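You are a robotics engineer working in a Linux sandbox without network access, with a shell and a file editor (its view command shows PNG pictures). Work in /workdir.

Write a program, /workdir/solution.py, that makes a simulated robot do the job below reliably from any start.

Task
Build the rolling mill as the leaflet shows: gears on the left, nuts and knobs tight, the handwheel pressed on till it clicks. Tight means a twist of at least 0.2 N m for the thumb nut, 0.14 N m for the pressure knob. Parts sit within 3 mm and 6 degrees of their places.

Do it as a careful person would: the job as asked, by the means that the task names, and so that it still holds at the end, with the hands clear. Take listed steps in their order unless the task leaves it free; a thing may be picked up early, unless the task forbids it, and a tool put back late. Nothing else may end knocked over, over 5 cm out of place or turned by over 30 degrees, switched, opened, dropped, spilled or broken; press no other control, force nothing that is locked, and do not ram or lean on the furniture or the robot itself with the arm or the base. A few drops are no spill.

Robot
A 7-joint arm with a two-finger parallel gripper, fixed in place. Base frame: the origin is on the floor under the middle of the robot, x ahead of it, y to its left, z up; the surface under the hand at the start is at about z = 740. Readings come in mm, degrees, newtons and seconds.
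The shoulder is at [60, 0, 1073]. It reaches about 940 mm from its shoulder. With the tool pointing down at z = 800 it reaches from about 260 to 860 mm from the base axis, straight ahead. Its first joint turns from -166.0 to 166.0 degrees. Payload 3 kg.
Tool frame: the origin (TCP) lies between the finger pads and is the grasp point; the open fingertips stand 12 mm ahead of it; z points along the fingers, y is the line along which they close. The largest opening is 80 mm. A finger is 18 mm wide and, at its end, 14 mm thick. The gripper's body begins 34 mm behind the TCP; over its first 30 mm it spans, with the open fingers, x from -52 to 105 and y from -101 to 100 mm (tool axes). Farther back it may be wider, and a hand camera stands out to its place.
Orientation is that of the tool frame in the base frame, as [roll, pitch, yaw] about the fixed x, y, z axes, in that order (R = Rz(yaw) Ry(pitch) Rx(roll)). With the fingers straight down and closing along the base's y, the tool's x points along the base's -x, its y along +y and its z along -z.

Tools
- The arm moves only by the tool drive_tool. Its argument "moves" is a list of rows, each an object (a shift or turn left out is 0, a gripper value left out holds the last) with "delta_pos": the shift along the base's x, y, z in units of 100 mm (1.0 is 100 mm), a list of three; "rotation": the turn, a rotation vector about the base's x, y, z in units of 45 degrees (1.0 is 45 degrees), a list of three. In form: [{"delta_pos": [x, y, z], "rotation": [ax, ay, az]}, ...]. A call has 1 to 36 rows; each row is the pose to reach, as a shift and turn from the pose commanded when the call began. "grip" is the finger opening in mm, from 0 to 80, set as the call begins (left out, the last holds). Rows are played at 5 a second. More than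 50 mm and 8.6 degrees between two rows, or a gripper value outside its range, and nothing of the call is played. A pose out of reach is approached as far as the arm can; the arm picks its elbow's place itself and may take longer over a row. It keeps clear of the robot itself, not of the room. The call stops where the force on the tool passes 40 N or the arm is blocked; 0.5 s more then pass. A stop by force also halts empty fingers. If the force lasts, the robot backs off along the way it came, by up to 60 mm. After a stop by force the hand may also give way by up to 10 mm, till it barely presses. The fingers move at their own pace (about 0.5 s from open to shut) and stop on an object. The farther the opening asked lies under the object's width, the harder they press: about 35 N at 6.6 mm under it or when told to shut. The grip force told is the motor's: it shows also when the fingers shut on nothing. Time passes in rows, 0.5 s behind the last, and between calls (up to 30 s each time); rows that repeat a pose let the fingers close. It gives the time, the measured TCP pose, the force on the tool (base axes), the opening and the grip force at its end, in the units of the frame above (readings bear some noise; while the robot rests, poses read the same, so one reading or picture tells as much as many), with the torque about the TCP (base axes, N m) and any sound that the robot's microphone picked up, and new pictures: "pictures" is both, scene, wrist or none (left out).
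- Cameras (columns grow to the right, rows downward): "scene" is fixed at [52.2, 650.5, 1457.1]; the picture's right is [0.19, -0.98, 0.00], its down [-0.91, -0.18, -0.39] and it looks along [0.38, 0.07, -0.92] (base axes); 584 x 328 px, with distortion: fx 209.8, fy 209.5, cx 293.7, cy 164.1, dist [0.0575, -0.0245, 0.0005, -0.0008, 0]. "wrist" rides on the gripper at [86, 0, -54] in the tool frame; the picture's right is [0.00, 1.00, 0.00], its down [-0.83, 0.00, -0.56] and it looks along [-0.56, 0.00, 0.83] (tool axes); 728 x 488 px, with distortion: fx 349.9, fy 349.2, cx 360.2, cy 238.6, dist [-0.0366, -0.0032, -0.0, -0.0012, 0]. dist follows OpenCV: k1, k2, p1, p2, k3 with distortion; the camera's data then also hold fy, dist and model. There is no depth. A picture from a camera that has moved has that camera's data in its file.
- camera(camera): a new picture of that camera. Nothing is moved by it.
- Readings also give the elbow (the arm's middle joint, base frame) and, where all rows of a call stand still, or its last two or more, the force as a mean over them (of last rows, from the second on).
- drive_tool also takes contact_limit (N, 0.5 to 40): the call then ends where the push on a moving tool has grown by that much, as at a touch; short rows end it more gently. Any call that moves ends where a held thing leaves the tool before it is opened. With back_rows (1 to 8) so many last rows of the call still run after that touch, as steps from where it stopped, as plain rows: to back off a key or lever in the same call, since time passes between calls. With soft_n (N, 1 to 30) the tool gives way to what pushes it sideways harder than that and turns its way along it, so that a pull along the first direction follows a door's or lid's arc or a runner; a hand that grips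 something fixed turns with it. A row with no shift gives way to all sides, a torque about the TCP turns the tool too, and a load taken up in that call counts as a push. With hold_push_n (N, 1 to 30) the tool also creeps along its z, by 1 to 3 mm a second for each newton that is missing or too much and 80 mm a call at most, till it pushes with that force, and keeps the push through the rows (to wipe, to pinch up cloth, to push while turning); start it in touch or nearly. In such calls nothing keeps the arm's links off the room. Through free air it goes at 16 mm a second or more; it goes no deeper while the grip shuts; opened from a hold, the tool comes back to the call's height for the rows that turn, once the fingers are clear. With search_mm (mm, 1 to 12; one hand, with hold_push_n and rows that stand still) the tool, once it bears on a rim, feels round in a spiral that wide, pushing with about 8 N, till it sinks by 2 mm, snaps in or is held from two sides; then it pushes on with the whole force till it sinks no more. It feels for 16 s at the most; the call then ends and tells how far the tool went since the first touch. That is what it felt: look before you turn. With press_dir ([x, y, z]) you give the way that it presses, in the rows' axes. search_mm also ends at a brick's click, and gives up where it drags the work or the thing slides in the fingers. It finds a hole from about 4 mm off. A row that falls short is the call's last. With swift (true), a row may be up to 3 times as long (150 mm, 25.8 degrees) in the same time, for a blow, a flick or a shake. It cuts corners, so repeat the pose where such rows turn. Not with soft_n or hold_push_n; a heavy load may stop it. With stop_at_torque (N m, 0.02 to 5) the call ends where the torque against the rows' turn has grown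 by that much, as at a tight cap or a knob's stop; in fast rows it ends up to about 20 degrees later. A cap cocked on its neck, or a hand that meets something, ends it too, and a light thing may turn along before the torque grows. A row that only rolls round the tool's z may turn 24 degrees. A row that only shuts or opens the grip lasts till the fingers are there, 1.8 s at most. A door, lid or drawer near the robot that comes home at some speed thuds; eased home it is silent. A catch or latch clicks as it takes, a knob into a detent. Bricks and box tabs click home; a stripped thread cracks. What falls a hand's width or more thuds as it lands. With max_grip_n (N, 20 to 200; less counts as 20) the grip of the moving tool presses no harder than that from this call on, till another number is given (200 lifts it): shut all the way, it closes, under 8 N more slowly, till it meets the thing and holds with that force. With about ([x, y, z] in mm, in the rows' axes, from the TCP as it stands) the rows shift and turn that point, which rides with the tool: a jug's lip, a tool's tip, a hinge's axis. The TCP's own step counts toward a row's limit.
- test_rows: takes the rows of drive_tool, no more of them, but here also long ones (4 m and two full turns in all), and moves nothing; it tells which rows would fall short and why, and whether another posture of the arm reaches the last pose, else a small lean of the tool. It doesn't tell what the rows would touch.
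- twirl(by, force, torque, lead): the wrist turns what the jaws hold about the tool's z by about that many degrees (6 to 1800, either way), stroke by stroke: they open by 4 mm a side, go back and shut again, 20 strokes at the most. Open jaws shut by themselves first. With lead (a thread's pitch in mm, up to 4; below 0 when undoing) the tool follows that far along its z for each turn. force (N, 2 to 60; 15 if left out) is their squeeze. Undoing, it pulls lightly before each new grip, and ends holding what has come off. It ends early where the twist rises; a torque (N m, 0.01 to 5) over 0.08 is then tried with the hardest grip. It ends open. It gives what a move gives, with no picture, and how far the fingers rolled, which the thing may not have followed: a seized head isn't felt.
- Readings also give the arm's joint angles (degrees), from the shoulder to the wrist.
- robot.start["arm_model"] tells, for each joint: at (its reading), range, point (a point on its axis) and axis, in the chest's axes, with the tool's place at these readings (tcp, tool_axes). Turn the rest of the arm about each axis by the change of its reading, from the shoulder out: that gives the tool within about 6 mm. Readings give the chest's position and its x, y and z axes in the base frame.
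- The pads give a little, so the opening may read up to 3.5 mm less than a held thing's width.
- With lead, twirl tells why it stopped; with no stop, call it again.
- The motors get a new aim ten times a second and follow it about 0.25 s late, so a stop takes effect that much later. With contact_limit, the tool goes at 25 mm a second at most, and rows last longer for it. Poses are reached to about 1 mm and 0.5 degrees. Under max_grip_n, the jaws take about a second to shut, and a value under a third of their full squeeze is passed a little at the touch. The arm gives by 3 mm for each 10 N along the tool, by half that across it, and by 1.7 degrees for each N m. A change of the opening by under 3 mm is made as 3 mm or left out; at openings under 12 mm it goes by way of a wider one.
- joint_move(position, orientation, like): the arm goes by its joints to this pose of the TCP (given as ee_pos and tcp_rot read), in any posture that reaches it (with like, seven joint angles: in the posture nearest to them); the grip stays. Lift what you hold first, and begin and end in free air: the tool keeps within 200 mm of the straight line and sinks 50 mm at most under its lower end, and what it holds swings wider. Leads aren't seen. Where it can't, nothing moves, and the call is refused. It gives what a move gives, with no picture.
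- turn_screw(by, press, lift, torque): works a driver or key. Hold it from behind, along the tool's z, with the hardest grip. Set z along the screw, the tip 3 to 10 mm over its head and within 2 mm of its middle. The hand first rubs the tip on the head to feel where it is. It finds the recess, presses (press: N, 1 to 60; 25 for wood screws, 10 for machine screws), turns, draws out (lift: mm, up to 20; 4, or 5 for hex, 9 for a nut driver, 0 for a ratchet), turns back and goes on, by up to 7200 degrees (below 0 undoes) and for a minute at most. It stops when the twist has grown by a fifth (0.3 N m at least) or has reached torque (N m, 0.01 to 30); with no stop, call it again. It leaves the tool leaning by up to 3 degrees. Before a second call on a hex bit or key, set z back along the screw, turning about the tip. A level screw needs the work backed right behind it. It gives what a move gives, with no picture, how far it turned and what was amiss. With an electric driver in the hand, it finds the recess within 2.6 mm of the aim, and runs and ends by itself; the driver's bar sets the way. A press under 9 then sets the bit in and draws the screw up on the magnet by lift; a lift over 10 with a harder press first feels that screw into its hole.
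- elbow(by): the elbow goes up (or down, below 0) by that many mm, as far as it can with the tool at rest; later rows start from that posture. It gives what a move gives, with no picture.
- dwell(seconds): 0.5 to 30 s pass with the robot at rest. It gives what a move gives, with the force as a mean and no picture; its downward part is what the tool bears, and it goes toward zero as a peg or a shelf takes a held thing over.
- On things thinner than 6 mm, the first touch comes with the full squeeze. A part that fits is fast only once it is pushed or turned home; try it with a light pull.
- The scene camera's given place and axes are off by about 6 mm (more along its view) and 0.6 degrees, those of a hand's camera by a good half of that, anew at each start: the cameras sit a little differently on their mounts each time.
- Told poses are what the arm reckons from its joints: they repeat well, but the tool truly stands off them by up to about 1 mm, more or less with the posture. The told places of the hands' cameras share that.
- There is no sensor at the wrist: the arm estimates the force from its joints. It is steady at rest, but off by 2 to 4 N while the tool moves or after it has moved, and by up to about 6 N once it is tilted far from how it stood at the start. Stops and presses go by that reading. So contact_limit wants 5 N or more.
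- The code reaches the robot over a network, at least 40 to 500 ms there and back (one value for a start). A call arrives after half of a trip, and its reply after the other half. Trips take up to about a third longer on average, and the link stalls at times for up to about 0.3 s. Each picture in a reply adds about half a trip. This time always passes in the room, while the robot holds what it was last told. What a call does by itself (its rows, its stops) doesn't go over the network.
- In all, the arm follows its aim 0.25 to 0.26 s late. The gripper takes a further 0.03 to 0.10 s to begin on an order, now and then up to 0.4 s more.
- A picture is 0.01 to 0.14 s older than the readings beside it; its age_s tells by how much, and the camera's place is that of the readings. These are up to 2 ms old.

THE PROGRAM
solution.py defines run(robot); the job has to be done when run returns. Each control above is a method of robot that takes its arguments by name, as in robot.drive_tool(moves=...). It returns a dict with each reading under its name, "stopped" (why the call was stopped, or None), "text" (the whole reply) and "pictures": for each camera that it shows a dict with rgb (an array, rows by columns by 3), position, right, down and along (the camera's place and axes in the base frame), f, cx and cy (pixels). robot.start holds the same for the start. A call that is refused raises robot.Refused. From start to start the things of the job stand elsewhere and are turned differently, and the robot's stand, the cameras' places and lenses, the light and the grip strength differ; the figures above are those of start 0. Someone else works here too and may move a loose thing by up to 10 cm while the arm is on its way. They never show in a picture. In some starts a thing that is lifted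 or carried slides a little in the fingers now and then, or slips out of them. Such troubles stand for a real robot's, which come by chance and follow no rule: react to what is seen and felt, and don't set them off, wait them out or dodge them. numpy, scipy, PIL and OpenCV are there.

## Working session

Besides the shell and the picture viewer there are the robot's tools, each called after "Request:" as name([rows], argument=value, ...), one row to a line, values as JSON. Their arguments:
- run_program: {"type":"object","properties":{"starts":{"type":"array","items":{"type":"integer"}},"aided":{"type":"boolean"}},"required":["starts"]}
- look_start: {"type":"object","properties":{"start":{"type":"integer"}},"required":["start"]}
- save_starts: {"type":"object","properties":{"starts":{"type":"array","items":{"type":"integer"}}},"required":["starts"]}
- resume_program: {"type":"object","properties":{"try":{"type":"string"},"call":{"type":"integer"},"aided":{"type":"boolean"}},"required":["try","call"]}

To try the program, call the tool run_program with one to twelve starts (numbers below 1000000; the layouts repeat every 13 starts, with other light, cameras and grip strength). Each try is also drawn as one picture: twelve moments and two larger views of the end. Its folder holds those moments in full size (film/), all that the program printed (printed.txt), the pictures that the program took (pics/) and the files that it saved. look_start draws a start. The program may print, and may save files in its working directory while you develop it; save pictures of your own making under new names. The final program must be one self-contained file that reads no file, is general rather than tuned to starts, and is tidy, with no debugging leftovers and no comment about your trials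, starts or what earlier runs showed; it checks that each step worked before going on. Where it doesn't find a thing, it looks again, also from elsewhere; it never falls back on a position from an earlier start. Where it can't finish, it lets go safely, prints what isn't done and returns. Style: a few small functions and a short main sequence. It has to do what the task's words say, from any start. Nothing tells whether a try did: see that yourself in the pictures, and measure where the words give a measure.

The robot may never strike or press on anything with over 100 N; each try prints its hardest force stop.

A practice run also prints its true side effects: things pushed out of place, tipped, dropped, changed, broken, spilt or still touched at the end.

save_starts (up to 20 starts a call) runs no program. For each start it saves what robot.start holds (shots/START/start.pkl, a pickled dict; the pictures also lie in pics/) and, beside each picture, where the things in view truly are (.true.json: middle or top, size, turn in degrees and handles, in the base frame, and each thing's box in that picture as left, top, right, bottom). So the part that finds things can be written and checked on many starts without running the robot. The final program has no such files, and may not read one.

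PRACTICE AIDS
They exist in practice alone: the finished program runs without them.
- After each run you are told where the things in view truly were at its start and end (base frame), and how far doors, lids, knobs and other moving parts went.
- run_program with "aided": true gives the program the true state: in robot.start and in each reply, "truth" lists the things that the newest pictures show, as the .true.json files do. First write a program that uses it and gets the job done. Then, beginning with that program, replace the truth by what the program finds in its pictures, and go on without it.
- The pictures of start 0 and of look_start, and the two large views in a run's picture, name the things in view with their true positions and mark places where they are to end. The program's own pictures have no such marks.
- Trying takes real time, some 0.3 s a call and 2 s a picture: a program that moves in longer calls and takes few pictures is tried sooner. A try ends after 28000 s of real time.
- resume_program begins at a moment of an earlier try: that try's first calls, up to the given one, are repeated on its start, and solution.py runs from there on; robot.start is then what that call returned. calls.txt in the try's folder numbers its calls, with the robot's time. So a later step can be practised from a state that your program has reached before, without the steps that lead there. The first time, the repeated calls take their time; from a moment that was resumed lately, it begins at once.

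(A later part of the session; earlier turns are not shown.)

```bash
cd /workdir; cat src/b_parts.py; cat src/c_view.py
```

```text
# ---------------------------------------------------------------- the mill and its parts
# The mill's frame: origin under the middle of its plate, x to the right, y to the back, z up.

TABLE = 740.0
SIDE, POST_Y, SILL, POST_TOP, STUD_TOP = 47.5, 26.5, 26.0, 105.5, 134.0
WOOD, BRASS, BLACK, STEEL, RED, GREEN, PINE, PAPER = range(8)
LYING = turn(y=90)


def mill_shape():
    blocks = [box(GREEN, 150, 119.5, 0, 12), box(PAPER, 50, 14.5, 12, 12.5, 0, -48.2)]
    for x in (-SIDE, SIDE):
        blocks += [box(GREEN, 18, 2 * POST_Y, 12, SILL - 2, x), rod(STEEL, 7.6, POST_TOP, STUD_TOP, x, POST_Y * np.sign(x))]
        for y in (-POST_Y, POST_Y):
            blocks += [box(GREEN, 18, 20, 12, POST_TOP - 3, x, y), box(GREEN, 18, 20, POST_TOP - 3, POST_TOP, x, y, 2.8)]
    return Shape(blocks, step=3)


def bearing_shape(paint, height, grooves, *more):
    blocks = [box(paint, 25, 32, 0, height), *(box(paint, 2.8, 40, 0, height, x) for x in (-11.1, 11.1)), *more]
    return Shape(blocks, [rod(paint, 14, -12.5, 12.5).at(shift(z=z) @ LYING) for z in grooves], step=1.5)


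def roller_shape(*shaft):
    blocks = [rod(STEEL, 32, -32.2, 32.2), rod(STEEL, 32, 32.2, 34.2, taper=2), rod(STEEL, 32, -32.2, -34.2, taper=2),
              rod(BLACK, 35.5, -72, -63.4), rod(STEEL, 12.8, -63.4, -34.2), *shaft]
    return Shape(block.at(LYING) for block in blocks)


SHAPES = {
    "mill": mill_shape(),
    "short": bearing_shape(BRASS, 18, [18]),
    "tall": bearing_shape(BRASS, 33, [0, 33]),
    "black": bearing_shape(BLACK, 18, [0], rod(STEEL, 14, 18, 28)),
    "grooved": roller_shape(rod(STEEL, 12.8, 34.2, 59)),
    "plain": roller_shape(rod(STEEL, 12.8, 34.2, 66), rod(STEEL, 9.6, 66, 83.5)),
    "bridge": Shape([box(GREEN, 124, 73, 0, 12), box(GREEN, 35.5, 13, 12, 31.5)],
                    [rod(BLACK, d, 0, 12, s * SIDE, s * y) for s in (-1, 1) for d, y in ((9, POST_Y), (10.4, 0))]),
    "nut": Shape([rod(BRASS, 25.8, 3, 15), rod(BRASS, 16, 0, 3)], [rod(BRASS, 7.5, 0, 15)], step=1.5),
    "knob": Shape([rod(BLACK, 32.6, -12.6, 0), rod(STEEL, 10, -36, -12.6), rod(STEEL, 16, -39, -36),
                   rod(STEEL, 9.2, -46, -39), rod(STEEL, 9.2, -46, -51.2, taper=1)], step=1.5),
    "wheel": Shape([rod(RED, 82.5, 0, 9.5), rod(RED, 82.5, 9.5, 12.5, taper=3), rod(RED, 23.6, 12.5, 35.6)]),
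    "holder": Shape([box(PINE, 45, 120, 0, 16)], [rod(BLACK, 11.3, 0, 16, 0, y) for y in (-35, 35)]),
    "rest": Shape([box(PINE, 56, 130, 0, 9)]),
}
NAMES = dict(mill="mill's base", short="short bearing", tall="tall bearing", black="black bearing", bridge="bridge",
             grooved="grooved roller", plain="plain roller", nut="thumb nut", knob="pressure knob", wheel="handwheel",
             holder="screw holder", rest="roller rest")
COUNTS = Counter(mill=1, short=2, tall=2, black=2, grooved=1, plain=1, bridge=1, nut=2, knob=2, wheel=1, holder=1, rest=1)
LOOKALIKES = [(["mill"], [GREEN]), (["bridge"], [GREEN]), (["wheel"], [RED]), (["grooved", "plain"], [STEEL, BLACK]),
              (["holder", "rest"], [PINE]), (["short", "tall", "nut"], [BRASS]), (["black", "knob"], [STEEL, BLACK])]


def leaflet_shape(width):
    """A tent; the origin lies at the middle of its front foot."""
    return Shape([Block(*([(x, 0, 0), (x, 193, 270), (x, 386, 0)] for x in (-width / 2, width / 2)), PAPER)], step=5)


@lru_cache
def finger_shape(gap):
    def ring(side, half_width, inner, outer, z):
        return [(x * half_width, side * (gap / 2 + y), z) for x, y in ((-1, inner), (1, inner), (1, outer), (-1, outer))]

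    return Shape(block for s in (-1, 1) for block in (Block(ring(s, 9, 0, 14, 12), ring(s, 9, 0, 16, -8), BLACK),
                                                      Block(ring(s, 9, 2, 16, -8), ring(s, 11, 10, 30, -34), PAPER)))


def resting(kind, tilt, lift=0.0):
    """The kind's pose when it lies so tilted on the floor of the frame, with its middle over the origin."""
    shape = SHAPES[kind]
    x, y, _ = moved(tilt, shape.middle)
    return shift(-x, -y, lift - moved(tilt, shape.corners)[:, 2].min()) @ tilt


# The ways that each kind can lie, the handiest first, and after how many degrees each way looks the same again.
UPRIGHT, ON_END, OVER = np.eye(4), turn(x=90), turn(x=180)
BEARING_RESTS = [(UPRIGHT, 180), (ON_END, 360), (LYING, 360), (OVER, 180)]
RESTS = {
    "mill": [(UPRIGHT, 360)], "holder": [(UPRIGHT, 180)], "rest": [(UPRIGHT, 180)], "bridge": [(UPRIGHT, 180)],
    "grooved": [(UPRIGHT, 360)], "plain": [(UPRIGHT, 360)],
    "short": BEARING_RESTS, "tall": BEARING_RESTS[:3], "black": BEARING_RESTS,
    "nut": [(UPRIGHT, 1), (LYING, 360), (OVER, 1)],
    "knob": [(UPRIGHT, 1), (turn(y=72), 360), (turn(y=95), 360), (OVER, 1)],
    "wheel": [(UPRIGHT, 1), (turn(y=141), 360)],
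}


# ---------------------------------------------------------------- pictures, and fitting shapes to them

def paint_tests(rgb):
    """For each paint and pixel, how well the colour fits (0 to 200, 100 is the border), judged against the table's wood."""
    red, green, blue = np.log(cv2.GaussianBlur(rgb, (0, 0), 0.8) + 3).transpose(2, 0, 1)
    warm, yellow = red - green, green - blue
    wood = (abs(warm - 0.35) < 0.2) & (abs(yellow - 0.42) < 0.22)
    warm, yellow = warm - np.median(np.r_[warm[wood], 0.35]), yellow - np.median(np.r_[yellow[wood], 0.42])
    lime = 0.3 * yellow - warm
    weight = ((abs(lime) < 0.05) & (abs(yellow) < 0.15)) * np.exp(green) + 0.01
    light = green - cv2.blur(weight * green, (61, 61)) / cv2.blur(weight, (61, 61))
    tests = np.zeros((8,) + light.shape, np.float32)
    tests[WOOD] = np.minimum(2 - abs(lime) / 0.03, 2.5 - abs(yellow) / 0.08)
    tests[GREEN] = (-warm - 0.37) / 0.06
    tests[RED] = (warm - np.minimum(0.7 * yellow, 0.4 * yellow) - 0.17) / 0.08
    tests[BRASS] = np.minimum((yellow - 0.2) / 0.1, (lime - 0.04) / 0.04)
    tests[PINE] = np.minimum((lime - 0.065) / 0.03, 2.5 - abs(yellow - 0.06) / 0.08)
    pale = -tests[[GREEN, RED, BRASS]].max(0)
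    tests[STEEL] = np.minimum((-yellow - 0.15) / 0.08, pale)
    tests[BLACK] = np.minimum(np.maximum(np.minimum(tests[STEEL], (0.2 - light) / 0.3), (-light - 0.7) / 0.2), pale)
    tests[PAPER] = np.minimum(tests[STEEL], light / 0.2)
    tests[BRASS] = np.maximum(tests[BRASS], np.minimum((light - 0.7) / 0.15, (yellow + 0.3) / 0.1))
    return np.uint8(100 + 100 * tests.clip(-1, 1))


def window(image, corner, shape):
    """A piece of an image, filled with 0 beyond its border."""
    return cv2.warpAffine(image, np.c_[np.eye(2), -np.asarray(corner)], shape[::-1], flags=cv2.INTER_NEAREST)


def grown(mask, by):
    return cv2.dilate(mask.astype(np.uint8), np.ones((2 * by + 1,) * 2)) > 0


def patches(mask, least):
    """The connected patches of a mask, largest first, each as its pixels (column, row)."""
    _, labels, stats, _ = cv2.connectedComponentsWithStats(cv2.medianBlur(mask.astype(np.uint8), 3))
    order = 1 + np.argsort(-stats[1:, 4])
    return [np.argwhere(labels == i)[:, ::-1] for i in order if stats[i, 4] >= least]


class View:
    """A picture of the hand camera. `mount` corrects the camera's told place on the hand."""

    def __init__(self, picture, mount, tool, gap):
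        rgb = np.asarray(picture["rgb"], np.float32)
        self.tone, self.tests = np.uint8(cv2.GaussianBlur(np.sqrt(rgb + 4) * 15.8, (0, 0), 0.7)), paint_tests(rgb)
        axes = np.array([picture["right"], picture["down"], picture["along"]]).T
        self.told = pose(Rotation.from_matrix(axes).as_matrix(), picture["position"])
        self.focal = np.array([picture["f"], picture.get("fy", picture["f"])])
        self.centre = np.array([picture["cx"], picture["cy"]])
        self.lens = np.array(picture.get("dist", np.zeros(5)), float)
        self.mount, self.size, self.fingers = mount, rgb.shape[:2], (finger_shape(round(gap)), tool)
        self.clear = ~grown(self.painted(*self.fingers) > 0, 6)
        self.forget()

    @property
    def frame(self):
        return self.told @ self.mount

    @property
    def eye(self):
        return self.frame[:3, 3]

    def pixels(self, points):
        local = (points - self.eye) @ self.frame[:3, :3]
        x, y = (np.clip(local[..., i] / np.maximum(local[..., 2], 1e-3), -1.6, 1.6) for i in (0, 1))
        k1, k2, p1, p2, k3 = self.lens
        r = x * x + y * y
        radial = 1 + r * (k1 + r * (k2 + r * k3))
        return self.centre + self.focal * np.stack([x * radial + 2 * p1 * x * y + p2 * (r + 2 * x * x),
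                                                    y * radial + p1 * (r + 2 * y * y) + 2 * p2 * x * y], -1)

    def ground(self, pixels, height=TABLE):
        """Where the pixels' rays come down to the height."""
        flat = cv2.undistortPoints(((pixels - self.centre) / self.focal).reshape(-1, 1, 2), np.eye(3), self.lens)[:, 0]
        rays = np.c_[flat, np.ones(len(flat))] @ self.frame[:3, :3].T
        return self.eye + rays * (height - self.eye[2]) / np.minimum(rays[:, 2:], -1e-3)

    def marks(self, shape, frame):
        """The shape's edge rows that lie in the picture and behind nothing known."""
        rows = shape.seen_from(moved(inv(frame), self.eye))
        points = moved(frame, rows[:, :3])
        uv = self.pixels(points)
        shown = np.all((uv > 8) & (uv < np.array(self.size[::-1]) - 8), -1)
        for screen, local, low, high in self.screens:
            near = shown & np.all((uv > low) & (uv < high), -1)
            if near.any():
                shown[near] = ~screen.hides(moved(local, points[near]), moved(local, self.eye), 0.3)
        return rows[shown]

    def outline(self, shape, frame):
        """The corner of a window round the shape, and the shape's paint at each of its pixels."""
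        uv = self.pixels(moved(frame, shape.corners))
        corner, eye = np.floor(uv.min(0)), moved(inv(frame), self.eye)
        paints = np.zeros(np.int32(uv.max(0) - corner + 2)[::-1], np.uint8)
        rings = np.split((uv - corner) * 8, np.cumsum([len(block.corners) for block in shape.blocks]))
        for block, ring in sorted(zip(shape.blocks, rings), key=lambda pair: -pair[0].outside(eye)):
            ring = ring - 5 * unit(ring - ring.mean(0))  # the fill runs over by half a pixel
            cv2.fillConvexPoly(paints, cv2.convexHull(np.int32(ring + 0.5)), block.paint, shift=3)
        return corner, paints

    def painted(self, shape, frame):
        corner, paints = self.outline(shape, frame)
        return window(paints, -corner, self.size)

    def forget(self, table=None, leaflet=None):
        """Starts over with no thing known. Only pixels of the table count, and not those of the leaflet."""
        self.screens, self.counts = [], np.uint8(self.clear)
        self.claim(*self.fingers)
        if table:
            rows, columns = np.mgrid[1.5:self.size[0]:4, 1.5:self.size[1]:4]
            spots = self.ground(np.c_[columns.ravel(), rows.ravel()])
            free = table.outside(spots) < 0
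            if leaflet:
                free &= ~leaflet.shape.hides(moved(inv(leaflet.frame), spots), moved(inv(leaflet.frame), self.eye), 3)
            self.counts &= cv2.resize(np.uint8(free).reshape(rows.shape), self.size[::-1], interpolation=cv2.INTER_NEAREST)

    def claim(self, shape, frame):
        """Puts a known thing in the picture: it hides what is behind it, and its pixels speak for no other."""
        corner, paints = self.outline(shape, frame)
        self.screens.append((shape, inv(frame), corner - 2, corner + paints.shape[::-1] + 2))
        corner, paints = corner - 3, np.pad(paints, 3)
        own = [grown(paints == paint, 2) & grown(window(self.tests[paint], corner, paints.shape) > 100, 1) for paint in shape.paints]
        self.counts &= 1 - window(np.uint8(np.any(own, 0)), -corner, self.size)

    def unclaimed(self, paints):
        return (self.tests[list(paints)].max(0) > 140) & (self.counts > 0)

    def cover(self, shape, frame, reach=0):
        """Slides the shape level, by up to `reach` pixels, to where most of its paints show. Gives that pose,
        the area that speaks for it less the area against it, and the area that counts (square mm)."""
        corner, paints = self.outline(shape, frame)
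        size, middle = tuple(np.add(paints.shape, 2 * reach)), moved(frame, shape.middle)
        counts = window(self.counts, corner - reach, size)
        wood, *tests = (np.float32(window(self.tests[paint], corner - reach, size)) / 100 - 1 for paint in (WOOD, *shape.paints))
        gains = sum(cv2.matchTemplate(np.maximum(test, np.minimum(-wood, 0.2)) * counts, np.float32(paints == paint), cv2.TM_CCORR)
                    for paint, test in zip(shape.paints, tests))
        _, gain, _, best = cv2.minMaxLoc(gains)
        area = window(counts, best, paints.shape)[paints > 0].sum()
        scale = (moved(inv(self.frame), middle)[2] / self.focal[0]) ** 2
        way = self.ground(self.pixels(middle) + best - reach, middle[2])[0] - middle if reach else np.zeros(3)
        return shift(*way) @ frame, gain * scale, area * scale

    def match(self, rows, frame, blur):
        """For each edge row: its normal in the picture, where along that the picture has an edge
        (blur in pixels), and how sure that edge is (0 to 1)."""
        if len(rows) == 0:
            return np.zeros((0, 2)), np.zeros(0), np.zeros(0)
        uv = self.pixels(moved(frame, rows[:, :3]))
        along = unit(self.pixels(moved(frame, rows[:, :3] + 0.2 * rows[:, 3:6])) - uv)
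        normal, steps = along[:, ::-1] * (1, -1), np.arange(-2.5 * blur - 2, 2.5 * blur + 2.01, 0.5)
        lines = [np.float32((uv + side * along)[:, None] + normal[:, None] * steps[:, None]) for side in (-1.5, 0, 1.5)]
        profile = np.mean([cv2.remap(self.tone, line, None, cv2.INTER_CUBIC, None, cv2.BORDER_REPLICATE) for line in lines], 0)
        slope = norm(profile[:, 2:] - profile[:, :-2], axis=-1)
        before, here, after = slope[:, :-2], slope[:, 1:-1], slope[:, 2:]
        offset = steps[2:-2] + 0.25 * ((after - before) / np.maximum(2 * here - before - after, 1e-3)).clip(-1, 1)
        pull = ((here >= before) & (here > after)) * here ** 2 / (here ** 2 + 40) * np.exp(-0.5 * (offset / blur) ** 2)
        weight = pull * np.sqrt(here)
        target = (uv * normal).sum(1) + (weight * offset).sum(1) / np.maximum(weight.sum(1), 1e-9)
        return normal, target, pull.max(1)


ANY_WAY = np.eye(6)
LEVEL = ANY_WAY[[0, 1, 5]]


def fit(views, shape, frame, ways, axes=np.eye(4), blurs=(3, 2, 1.5, 1, 1), calibrate=False):
    """Moves a shape onto the edges in the views, by the `ways` (shifts along and turns about the axes, through
    the shape's middle); `calibrate` also frees the camera's mount."""
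    for count, blur in enumerate(blurs):
        if count % 3 == 0:
            marks = [view.marks(shape, frame) for view in views]
        pivot = pose(axes[:3, :3], moved(frame, shape.middle))
        nudged = [pivot @ twist(0.01 * way) @ inv(pivot) @ frame for way in ways]
        rows, misses, weights = [], [], []
        for view, seen in zip(views, marks):
            normal, target, sure = view.match(seen, frame, blur)
            cases = [frame, *nudged, *(view.frame @ twist(-0.01 * way) @ inv(view.frame) @ frame for way in ANY_WAY if calibrate)]
            across = (view.pixels(np.array([moved(each, seen[:, :3]) for each in cases])) * normal).sum(-1)
            rows.append((across[1:] - across[0]).T / 0.01)
            misses.append(target - across[0])
            weights.append(sure)
        rows, misses, weights = np.vstack(rows), np.concatenate(misses), np.concatenate(weights)
        step = np.linalg.solve((rows.T * weights) @ rows + 0.5 * np.eye(rows.shape[1]), (rows.T * weights) @ misses)
        frame = pivot @ twist(step[:len(ways)] @ ways) @ inv(pivot) @ frame
        if calibrate:
            mount = views[0].mount @ twist(step[len(ways):])
            for view in views:
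                view.mount = mount
    return frame


Verdict = namedtuple("Verdict", "merit paint edges area")


def judge(views, shape, frame):
    """How well a pose explains the views: a merit to rank poses by, the shares of its paint and of its edges
    that show as they should, and the area that was looked at."""
    gain, area = np.sum([view.cover(shape, frame)[1:] for view in views], 0)
    sure = np.concatenate([view.match(view.marks(shape, frame), frame, 1)[2] for view in views])
    return Verdict(gain + 6 * shape.step * (sure - 0.35).sum(), gain / (area + 1), sure.sum() / (len(sure) + 5), area)
```

```bash
cd /workdir; cat src/d_bench.py
```

```text
# ---------------------------------------------------------------- what stands on the table

@dataclass(eq=False)
class Thing:
    kind: str
    frame: np.ndarray
    shape: Shape
    loose: bool = True

    @property
    def middle(self):
        return moved(self.frame, self.shape.middle)

    def meets(self, other):
        return any(a.shape.room(moved(inv(a.frame), b.middle[None]), 4) < 4 for a, b in ((self, other), (other, self)))


def floor_plan(views, test):
    """The outline of the largest patch at the table's height that passes a test of how often it looks
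    like wood and like paper; None if there is none."""
    axis = np.arange(-1300.0, 1300, 5)
    grid, votes = np.stack(np.meshgrid(axis, axis, TABLE), -1)[:, :, 0], 0
    for view in views:
        marks = np.dstack([view.tests[WOOD] > 130, grown(view.tests[PAPER] > 130, 1), view.clear]) & view.clear[..., None]
        votes += cv2.remap(np.uint8(marks), np.float32(view.pixels(grid)), None, cv2.INTER_NEAREST)
    found = patches(test(*(votes[..., i] / (votes[..., 2] + 0.1) for i in (0, 1)), grid), 400)
    if found:
        spots = grid[found[0][:, 1], found[0][:, 0]]
        return spots[ConvexHull(spots[:, :2]).vertices]
    return None


def find_table(views):
    rim = floor_plan(views, lambda wood, paper, grid: wood > 0.55)
    if rim is None:
        raise Trouble("the table does not show")
    rim = cv2.approxPolyDP(np.float32(rim[:, :2]), 5, True)[:, 0]
    return Block(*(np.c_[rim, [z] * len(rim)] for z in (0, 2000)), WOOD)


def find_leaflet(views, table, mill):
    """Finds the leaflet by its foot: the longest straight border of its paper on the side of the mill."""
    rim = floor_plan(views, lambda wood, paper, grid: (paper > 0.4) & (wood < 0.15) & (table.outside(grid) < -15))
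    if rim is None:
        return None
    feet = []
    for yaw in heading(mill.frame[:, 0]) + np.arange(-45, 45.0):
        local = moved(turn(z=-yaw), rim)
        depth = local[:, 1] - local[:, 1].min()
        along = local[depth < 14, 0]
        foot = turn(z=yaw) @ shift((along.min() + along.max()) / 2, local[:, 1].min(), TABLE)
        feet.append((np.ptp(along) - 4 * depth[depth < 14].max(), np.ptp(along), foot))
    _, width, foot = max(feet, key=lambda each: each[0])
    return Thing("leaflet", foot, leaflet_shape(width + 12), loose=False)


def showing_views(views, point):
    """The nearest views in which the point lies well inside the picture and off the fingers."""
    showing = [view for view in views if window(np.uint8(view.clear), view.pixels(point) - 12, (25, 25)).all()]
    return sorted(showing, key=lambda view: norm(view.eye - point))[:4]


def guesses(view, kind, patch):
    """For each way that the kind can lie, the poses that cover the patch best, with how likely that way is."""
    shape, reach = SHAPES[kind], int(np.ptp(patch, axis=0).max() / 3) + 4
    for rank, (tilt, period) in enumerate(RESTS[kind]):
        rest = resting(kind, tilt, 5 * (kind in ("grooved", "plain")))
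        spot = view.ground(patch.mean(0), TABLE + moved(rest, shape.middle)[2])[0]
        tries = [view.cover(shape, shift(*spot[:2], TABLE) @ turn(z=yaw) @ rest, reach) for yaw in range(0, period, 15)]
        for frame, gain, area in sorted(tries, key=lambda each: -each[1])[:3]:
            if gain > 0.35 * area > 0:
                yield Thing(kind, frame, shape), 1 if rank <= (kind == "knob") else 0.88


def refit(views, thing, freely=True):
    """Fits a thing level, and then freely if that is clearly better; gives the verdict."""
    thing.frame = fit(views, thing.shape, thing.frame, LEVEL)
    verdict = judge(views, thing.shape, thing.frame)
    if freely and len(views) > 1:
        frame = fit(views, thing.shape, thing.frame, ANY_WAY)
        better = judge(views, thing.shape, frame)
        if better.merit > 1.08 * abs(verdict.merit):
            thing.frame, verdict = frame, better
    return verdict


def borne_out(thing, verdict):
    return verdict.paint > 0.5 and verdict.edges > 0.42 and verdict.area > 0.5 * thing.shape.face


def explain(views, rivals):
    """The one of the rival guesses that the views bear out best, or None."""
    views = showing_views(views, np.median([thing.middle for thing, _ in rivals], 0)) if rivals else []
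    if not views:
        return None
    rivals.sort(key=lambda rival: -rival[1] * sum(view.cover(rival[0].shape, rival[0].frame, 3)[1] for view in views))
    fitted = sorted(((refit(views, thing, False).merit * odds, odds, thing) for thing, odds in rivals[:8]), key=lambda each: -each[0])
    verdict, _, thing = max(((refit(views, thing), odds, thing) for _, odds, thing in fitted[:3]), key=lambda each: each[0].merit * each[1])
    thing.verdict = verdict
    return thing if borne_out(thing, verdict) else None


class Bench:
    """The table and the things known to be on it."""

    def __init__(self):
        self.table, self.things = None, []

    def all(self, kind):
        return [thing for thing in self.things if thing.kind == kind]

    def one(self, kind):
        return next(iter(self.all(kind)), None)

    def missing(self):
        return list(COUNTS - Counter(thing.kind for thing in self.things))

    def prepare(self, views, *skipped):
        for view in views:
            view.forget(self.table, self.one("leaflet"))
            for thing in self.things:
                if thing not in skipped and thing.kind != "leaflet":
                    view.claim(thing.shape, thing.frame)

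    def note_leaflet(self, views):
        others = [thing for thing in self.things if thing.kind != "leaflet"]
        self.things = others + list(filter(None, [find_leaflet(views, self.table, self.one("mill"))]))

    def search(self, views, wanted=tuple(COUNTS)):
        """Looks for those of the wanted kinds that are missing: the large ones first, and first in patches that show whole."""
        self.prepare(views)
        for (kinds, paints), whole, view in itertools.product(LOOKALIKES, (True, False), views):
            if not set(kinds) & set(wanted) & set(self.missing()):
                continue
            least = 0.25 * min(SHAPES[kind].face for kind in kinds) * (view.focal[0] / (view.eye[2] - TABLE)) ** 2
            border = grown(np.pad(~view.clear[1:-1, 1:-1], 1, constant_values=True), 3)
            for patch in patches(view.unclaimed(paints), least):
                if border[patch[:, 1], patch[:, 0]].any() != whole:
                    thing = explain(views, [guess for kind in kinds for guess in guesses(view, kind, patch)])
                    if thing and not any(thing.meets(other) for other in self.things):
                        self.things.append(thing)
                        for each in views:
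                            each.claim(thing.shape, thing.frame)
```

```bash
cd /workdir; cat src/e_arm.py src/f_ways.py
```

```text
# ---------------------------------------------------------------- the arm

DOWN = turn(y=180)  # fingers down, the camera on the side of -x and looking towards +x
LENS = shift(86, 0, -54) @ turn(y=-34.2)  # the hand camera in the tool's frame, looking along its z
HAND = Shape([Block(*([(x * thick, y * 102, z) for x, y in SQUARE] for thick, z in ((19, -34), (31, -60))), PAPER),
              box(PAPER, 62, 204, -105, -60), box(PAPER, 25, 32, -85, -49, -39.5), box(PAPER, 56, 20, -98, -75, 53),
              box(BLACK, 45, 45, -25, 1).at(LENS), rod(PAPER, 104, -235, -105)])


class Joints:
    """The arm's kinematics, from the model that the robot gives."""

    def __init__(self, start):
        model = start["arm_model"]
        chest = pose(np.array(start["chest axes"]).T, start["chest position"])
        self.zero, self.limits = np.array(model["at"], float), np.array(model["range"], float)
        self.points, self.axes = moved(chest, model["point"]), unit(np.array(model["axis"]) @ chest[:3, :3].T)
        self.tool = chest @ pose(np.array(model["tool_axes"]).T, model["tcp"])
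        self.shoulder = self.points[0]

    def forward(self, angles):
        """The tool's pose, and each joint's place and axis."""
        frame, points, axes = np.eye(4), [], []
        for point, axis, by in zip(self.points, self.axes, np.radians(angles - self.zero)):
            points.append(frame[:3, :3] @ point + frame[:3, 3])
            axes.append(frame[:3, :3] @ axis)
            rotation = cv2.Rodrigues(axis * by)[0]
            frame = frame @ pose(rotation, point - rotation @ point)
        return frame @ self.tool, np.array(points), np.array(axes)

    def solve(self, goal, angles):
        """Angles near the given ones that reach the goal with the third joint left as it is, or None."""
        angles, others = np.array(angles, float), [0, 1, 3, 4, 5, 6]
        for _ in range(25):
            tool, points, axes = self.forward(angles)
            miss = np.r_[(goal[:3, 3] - tool[:3, 3]) / 300, cv2.Rodrigues(goal[:3, :3] @ tool[:3, :3].T)[0].ravel()]
            if norm(miss) < 2e-3:
                return angles
            jacobian = np.c_[np.cross(axes, tool[:3, 3] - points) / 300, axes][others].T
            step = np.linalg.solve(jacobian.T @ jacobian + 1e-3 * np.eye(6), jacobian.T @ miss)
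            angles[others] += np.degrees(step) / max(1, 2 * abs(step).max())
        return None

    def follow(self, angles, goals):
        """The angles at each of the goals in turn, or None if one is out of reach."""
        chain = [angles]
        for goal in goals:
            chain.append(self.solve(goal, chain[-1]))
            if chain[-1] is None:
                return None
        return np.array(chain[1:])

    def slack(self, chain):
        """How far the angles stay from the joints' limits and from a stretched elbow."""
        return min((chain - self.limits[:, 0]).min(), (self.limits[:, 1] - chain).min(), chain[:, 3].min() - 38)

    def posture(self, goals):
        """Elbow-up angles for goals that follow each other, or None."""
        if max(norm(moved(goal, (0, 0, -207)) - self.shoulder) for goal in goals) > 805:
            return None
        bearing, roll_middle = heading(goals[0][:3, 3] - self.shoulder), self.limits[6].mean()
        best, best_cost = None, np.inf
        for swing in (0, 25, -25, 50, -50, 75, -75):
            chain = self.follow([bearing - swing, 20, swing, 115, 0, 55, bearing - heading(-goals[0][:3, 0])], goals)
            if chain is not None and abs(np.diff(chain, axis=0)).max(initial=0) < 90:
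                chain[:, 6] -= 360 * round((chain[:, 6].mean() - roll_middle) / 360)
                cost = abs(swing) + 6 * max(0, 12 - self.slack(chain))
                if self.slack(chain) > 3 and cost < best_cost:
                    best, best_cost = chain, cost
            if best_cost <= abs(swing) + 25:
                break
        return best


class Arm:
    """The robot's controls, and what it holds."""

    def __init__(self, robot):
        self.robot, self.joints, self.mount = robot, Joints(robot.start), np.eye(4)
        self.held, self.in_hand, self.held_gap = None, np.eye(4), 0.0
        self.note(robot.start)

    def note(self, reply):
        """Takes in the readings; gives why the call was stopped, or None."""
        self.reply, self.gap, self.force = reply, reply["finger_gap"], np.array(reply["contact_force"])
        self.tool = pose(Rotation.from_euler("xyz", reply["tcp_rot"], degrees=True).as_matrix(), reply["ee_pos"])
        self.angles = np.array(reply["joint angles"], float)
        if self.held:
            self.held.frame = self.tool @ self.in_hand
            if self.gap < self.held_gap - 5:
                raise Trouble(f"the {NAMES[self.held.kind]} slipped out of the fingers")
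        return reply["stopped"]

    def drive(self, way, spin, count, **options):
        """Shifts and turns the tool in so many even rows; gives why it stopped short, or None."""
        for first in range(0, count, 34):
            parts = np.arange(1, min(34, count - first) + 1) / count
            rows = [{"delta_pos": (way * part / 100).tolist(), "rotation": (spin * part / 45).tolist()} for part in parts]
            stopped = self.note(self.robot.drive_tool(moves=rows + rows[-1:], **options))
            if stopped:
                return stopped
        return None

    def line(self, goal, step=30, **options):
        way, spin = goal[:3, 3] - self.tool[:3, 3], rotvec(goal @ inv(self.tool))
        return self.drive(way, spin, int(max(norm(way) / step, norm(spin) / 8)) + 1, **options)

    def settle(self, goal, step=30):
        """Moves straight to the goal and takes out what is left of the miss."""
        for _ in range(3):
            stopped = self.line(goal, step)
            if stopped:
                raise Trouble(stopped)
            if apart(goal, self.tool) < 0.45 and norm(rotvec(goal @ inv(self.tool))) < 0.35:
                return

    def press(self, goal, limit, step=2.0):
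        """Pushes on to the goal, or till the force against the tool reaches the limit; gives whether it got there."""
        way, rest = unit(goal[:3, 3] - self.tool[:3, 3]), self.force
        for _ in range(6):
            spare = limit - (rest - self.force) @ way
            if spare < 4 or self.line(goal, step, contact_limit=float(np.clip(spare, 5, 38))):
                return False
            if (goal[:3, 3] - self.tool[:3, 3]) @ way < 0.6:
                return True
        return False

    def roll(self, by, step=24, sink=0.0, **options):
        return self.drive(self.tool[:3, 2] * sink, self.tool[:3, 2] * by, int(abs(by) / step) + 1, **options)

    def swing(self, angles, goal=None):
        """Goes to a posture by the joints."""
        goal = self.joints.forward(angles)[0] if goal is None else goal
        yaw = heading(goal[:3, 0])
        level = turn(z=-yaw) @ goal
        tilts = [heading((level[1, 1], -level[1, 2])), heading((level[0, 0], -level[2, 0])), yaw]
        stopped = self.note(self.robot.joint_move(position=goal[:3, 3].tolist(), orientation=tilts, like=angles.tolist()))
        if stopped:
            raise Trouble(stopped)

    def grip(self, gap):
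        self.note(self.robot.drive_tool(moves=[{}] * 3, grip=gap))

    def release(self, gap):
        self.held = None
        self.grip(gap)

    def look(self):
        reply = self.robot.camera(camera="wrist")
        return View(reply["pictures"]["wrist"], self.mount, self.tool, self.gap)


# ---------------------------------------------------------------- free ways, and places to look from

def raised(frame, height):
    return shift(z=max(0.0, height - frame[2, 3])) @ frame


def between(a, b, step=15):
    """Poses on the straight way from a to b, which are turned alike."""
    return [pose(b[:3, :3], place) for place in np.linspace(a[:3, 3], b[:3, 3], int(apart(a, b) / step) + 2)]


def aimed(target, bearing, lean, distance):
    """The tool's pose that has the camera look at the target, along the bearing and `lean` off straight down."""
    return shift(*target) @ turn(z=bearing) @ turn(y=-lean) @ DOWN @ shift(z=-distance) @ inv(LENS)


class Ways:
    """Tells where the hand and the arm have room among the things known just now."""

    def __init__(self, arm, bench, gap=None):
        self.arm, self.joints = arm, arm.joints
        self.cloud = np.vstack([np.zeros((0, 3))] + [moved(thing.frame, thing.shape.skin)
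                                                     for thing in bench.things if thing is not arm.held])
        self.gap, self.load = gap or arm.gap, [(arm.held.shape, arm.in_hand)] if arm.held else []

    def hand_room(self, tool, gap=None, load=None):
        """The gap that the fingers and their load leave to the table and the things; the hand's body counts as 3 mm stouter."""
        local, room = moved(inv(tool), self.cloud[norm(self.cloud - tool[:3, 3], axis=1) < 280]), 40.0
        for shape, frame in [(finger_shape(round(gap or self.gap)), np.eye(4)), (HAND, np.eye(4)), *(self.load if load is None else load)]:
            above = moved(tool @ frame, shape.corners)[:, 2].min() - TABLE
            room = min(room, min(above, shape.room(moved(inv(frame), local), room + 3)) - 3 * (shape is HAND))
        return room

    def arm_room(self, angles):
        """The gap that the forearm and the wrist leave to the table and the things."""
        points = self.joints.forward(angles)[1]
        balls = np.vstack([np.linspace(points[3], points[4], 8), (points[4] + points[6]) / 2])
        tall = self.cloud[self.cloud[:, 2] > balls[:, 2].min() - 110]
        return min(balls[:, 2].min() - TABLE, norm(tall[:, None] - balls, axis=2).min(initial=1e3)) - 68

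    def reaches(self, goals):
        chain = self.joints.posture(goals)
        return chain is not None and min(map(self.arm_room, chain)) > 0

    def route(self, goals):
        """The lowest free way to the first goal, in a posture that serves the others too: the pose to rise to,
        the postures to swing through, and the pose from which to sink. None if there is none."""
        arm, goal = self.arm, goals[0]
        for height in TABLE + np.array([0, 60, 85, 110, 140, 170, 200, 240, 280, 330, 390]):
            start, end = raised(arm.tool, height), raised(goal, height)
            if min(self.hand_room(start), self.hand_room(end)) < 10:
                continue
            first, last = self.joints.follow(arm.angles, [start]), self.joints.posture([end, *goals])
            if first is None or last is None or (start[2, 3] > arm.tool[2, 3] and self.joints.slack(first) < -2):
                continue
            path = np.linspace(first[0], last[0], int(abs(last[0] - first[0]) @ (8, 8, 6, 7, 4, 4, 2) / 20) + 2)
            if all(self.hand_room(self.joints.forward(angles)[0]) > 9 and self.arm_room(angles) > 15 for angles in path):
                return start, np.linspace(first[0], last[0], int(abs(last[0] - first[0])[:6].max() / 60) + 2)[1:], end
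        return None


def travel(arm, bench, *goals):
    """Goes to the first goal through free air."""
    route = Ways(arm, bench).route(goals)
    if route is None:
        raise Trouble("no free way leads there")
    start, postures, end = route
    if apart(start, arm.tool) > 1:
        arm.line(start)
    for angles in postures[:-1]:
        arm.swing(angles)
    arm.swing(postures[-1], end)
    if apart(end, goals[0]) > 1:
        arm.settle(goals[0])


def look_around(arm, bench, target, count, distance=240, about=None):
    """Pictures of a place from directions well apart, in which little hides it (or the thing that it is about)."""
    ways, views = Ways(arm, bench), []
    marks = moved(about.frame, about.shape.skin[::7]) if about else target + np.c_[15 * SQUARE, [0] * 4]
    bearing, others = heading(target - arm.joints.shoulder), [thing for thing in bench.things if thing is not about]
    options = []
    for turned, lean in itertools.product(range(0, 360, 45), (8, 32, 48)):
        tool = aimed(target, bearing + turned, lean, distance)
        eye = moved(tool, LENS[:3, 3])
        hidden = np.any([each.shape.hides(moved(inv(each.frame), marks), moved(inv(each.frame), eye)) for each in others] +
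                        [np.zeros(len(marks))], 0).mean()
        options.append((tool, eye, -100 * hidden - 0.4 * abs(lean - 32) - 0.03 * norm(rotvec(tool @ inv(arm.tool)))))
    while options and len(views) < count:
        spread = [min([60] + [angle(eye - target, view.eye - target) for view in views]) for _, eye, _ in options]
        tool, _, _ = options.pop(int(np.argmax([option[2] + more for option, more in zip(options, spread)])))
        if ways.hand_room(tool) > 25 and ways.route([tool]):
            travel(arm, bench, tool)
            views.append(arm.look())
    return views


# ---------------------------------------------------------------- taking stock

def overlook(arm, bench, targets, distance, turned=180):
    """Pictures from straight above those of the targets that the hand gets to."""
    views = []
    for target in targets:
        ways, bearing = Ways(arm, bench), heading(target - arm.joints.shoulder)
        for more, lean in ((turned, 0), (180, -15), (180, 15), (180, -30)):
            tool = aimed(target, bearing + more, lean, distance)
            if ways.hand_room(tool) > 25 and ways.route([tool]):
                travel(arm, bench, tool)
                views.append(arm.look())
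                break
    return views


def find_mill(arm, bench):
    """Looks over the table from high up for the mill's base and the leaflet, and then trues the camera on the base."""
    arm.line(raised(arm.tool, TABLE + 390), grip=80)
    views, foot = [], shift(*arm.joints.shoulder[:2], TABLE)
    for reach, bearings in ((560, (85, 55, 25, -5)), (660, (100, 70, 40, 10, -20, -50))):
        views += overlook(arm, bench, [moved(foot @ turn(z=bearing), (reach, 0, 0)) for bearing in bearings], 480)
        bench.table = find_table(views)
        bench.search(views, ["mill"])
        if bench.one("mill"):
            break
    mill = bench.one("mill")
    if not mill:
        raise Trouble("the mill's base was not found")
    mill.frame = shift(*mill.frame[:2, 3], TABLE) @ turn(z=heading(mill.frame[:, 0]))
    bench.note_leaflet(views)
    close = look_around(arm, bench, mill.middle, 4, 280, mill)
    bench.prepare(views + close, mill)
    for blurs in ((8, 6, 4), (3, 2, 1.5, 1, 1)):
        used = close + showing_views(views, mill.middle)
        mill.frame = fit(used, mill.shape, mill.frame, LEVEL, blurs=blurs, calibrate=True)
    arm.mount = close[0].mount
    for view in views:
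        view.mount = arm.mount
    if judge(close, mill.shape, mill.frame).edges < 0.4:
        raise Trouble("the camera could not be trued on the mill's base")
    return views + close


def survey(arm, bench, earlier=(), turned=180):
    """Looks over the table round the mill, and finds what is missing."""
    mill = bench.one("mill").frame
    places = [(-270, -110), (-270, 90), (0, 110), (290, 130), (290, -110), (0, -170)]
    views = overlook(arm, bench, [moved(mill, (x, y, 0)) for x, y in places], 360, turned)
    if earlier:
        bench.table = find_table(views + earlier)
        bench.note_leaflet(views + earlier)
    bench.search(views + list(earlier), COUNTS)
    return views
```

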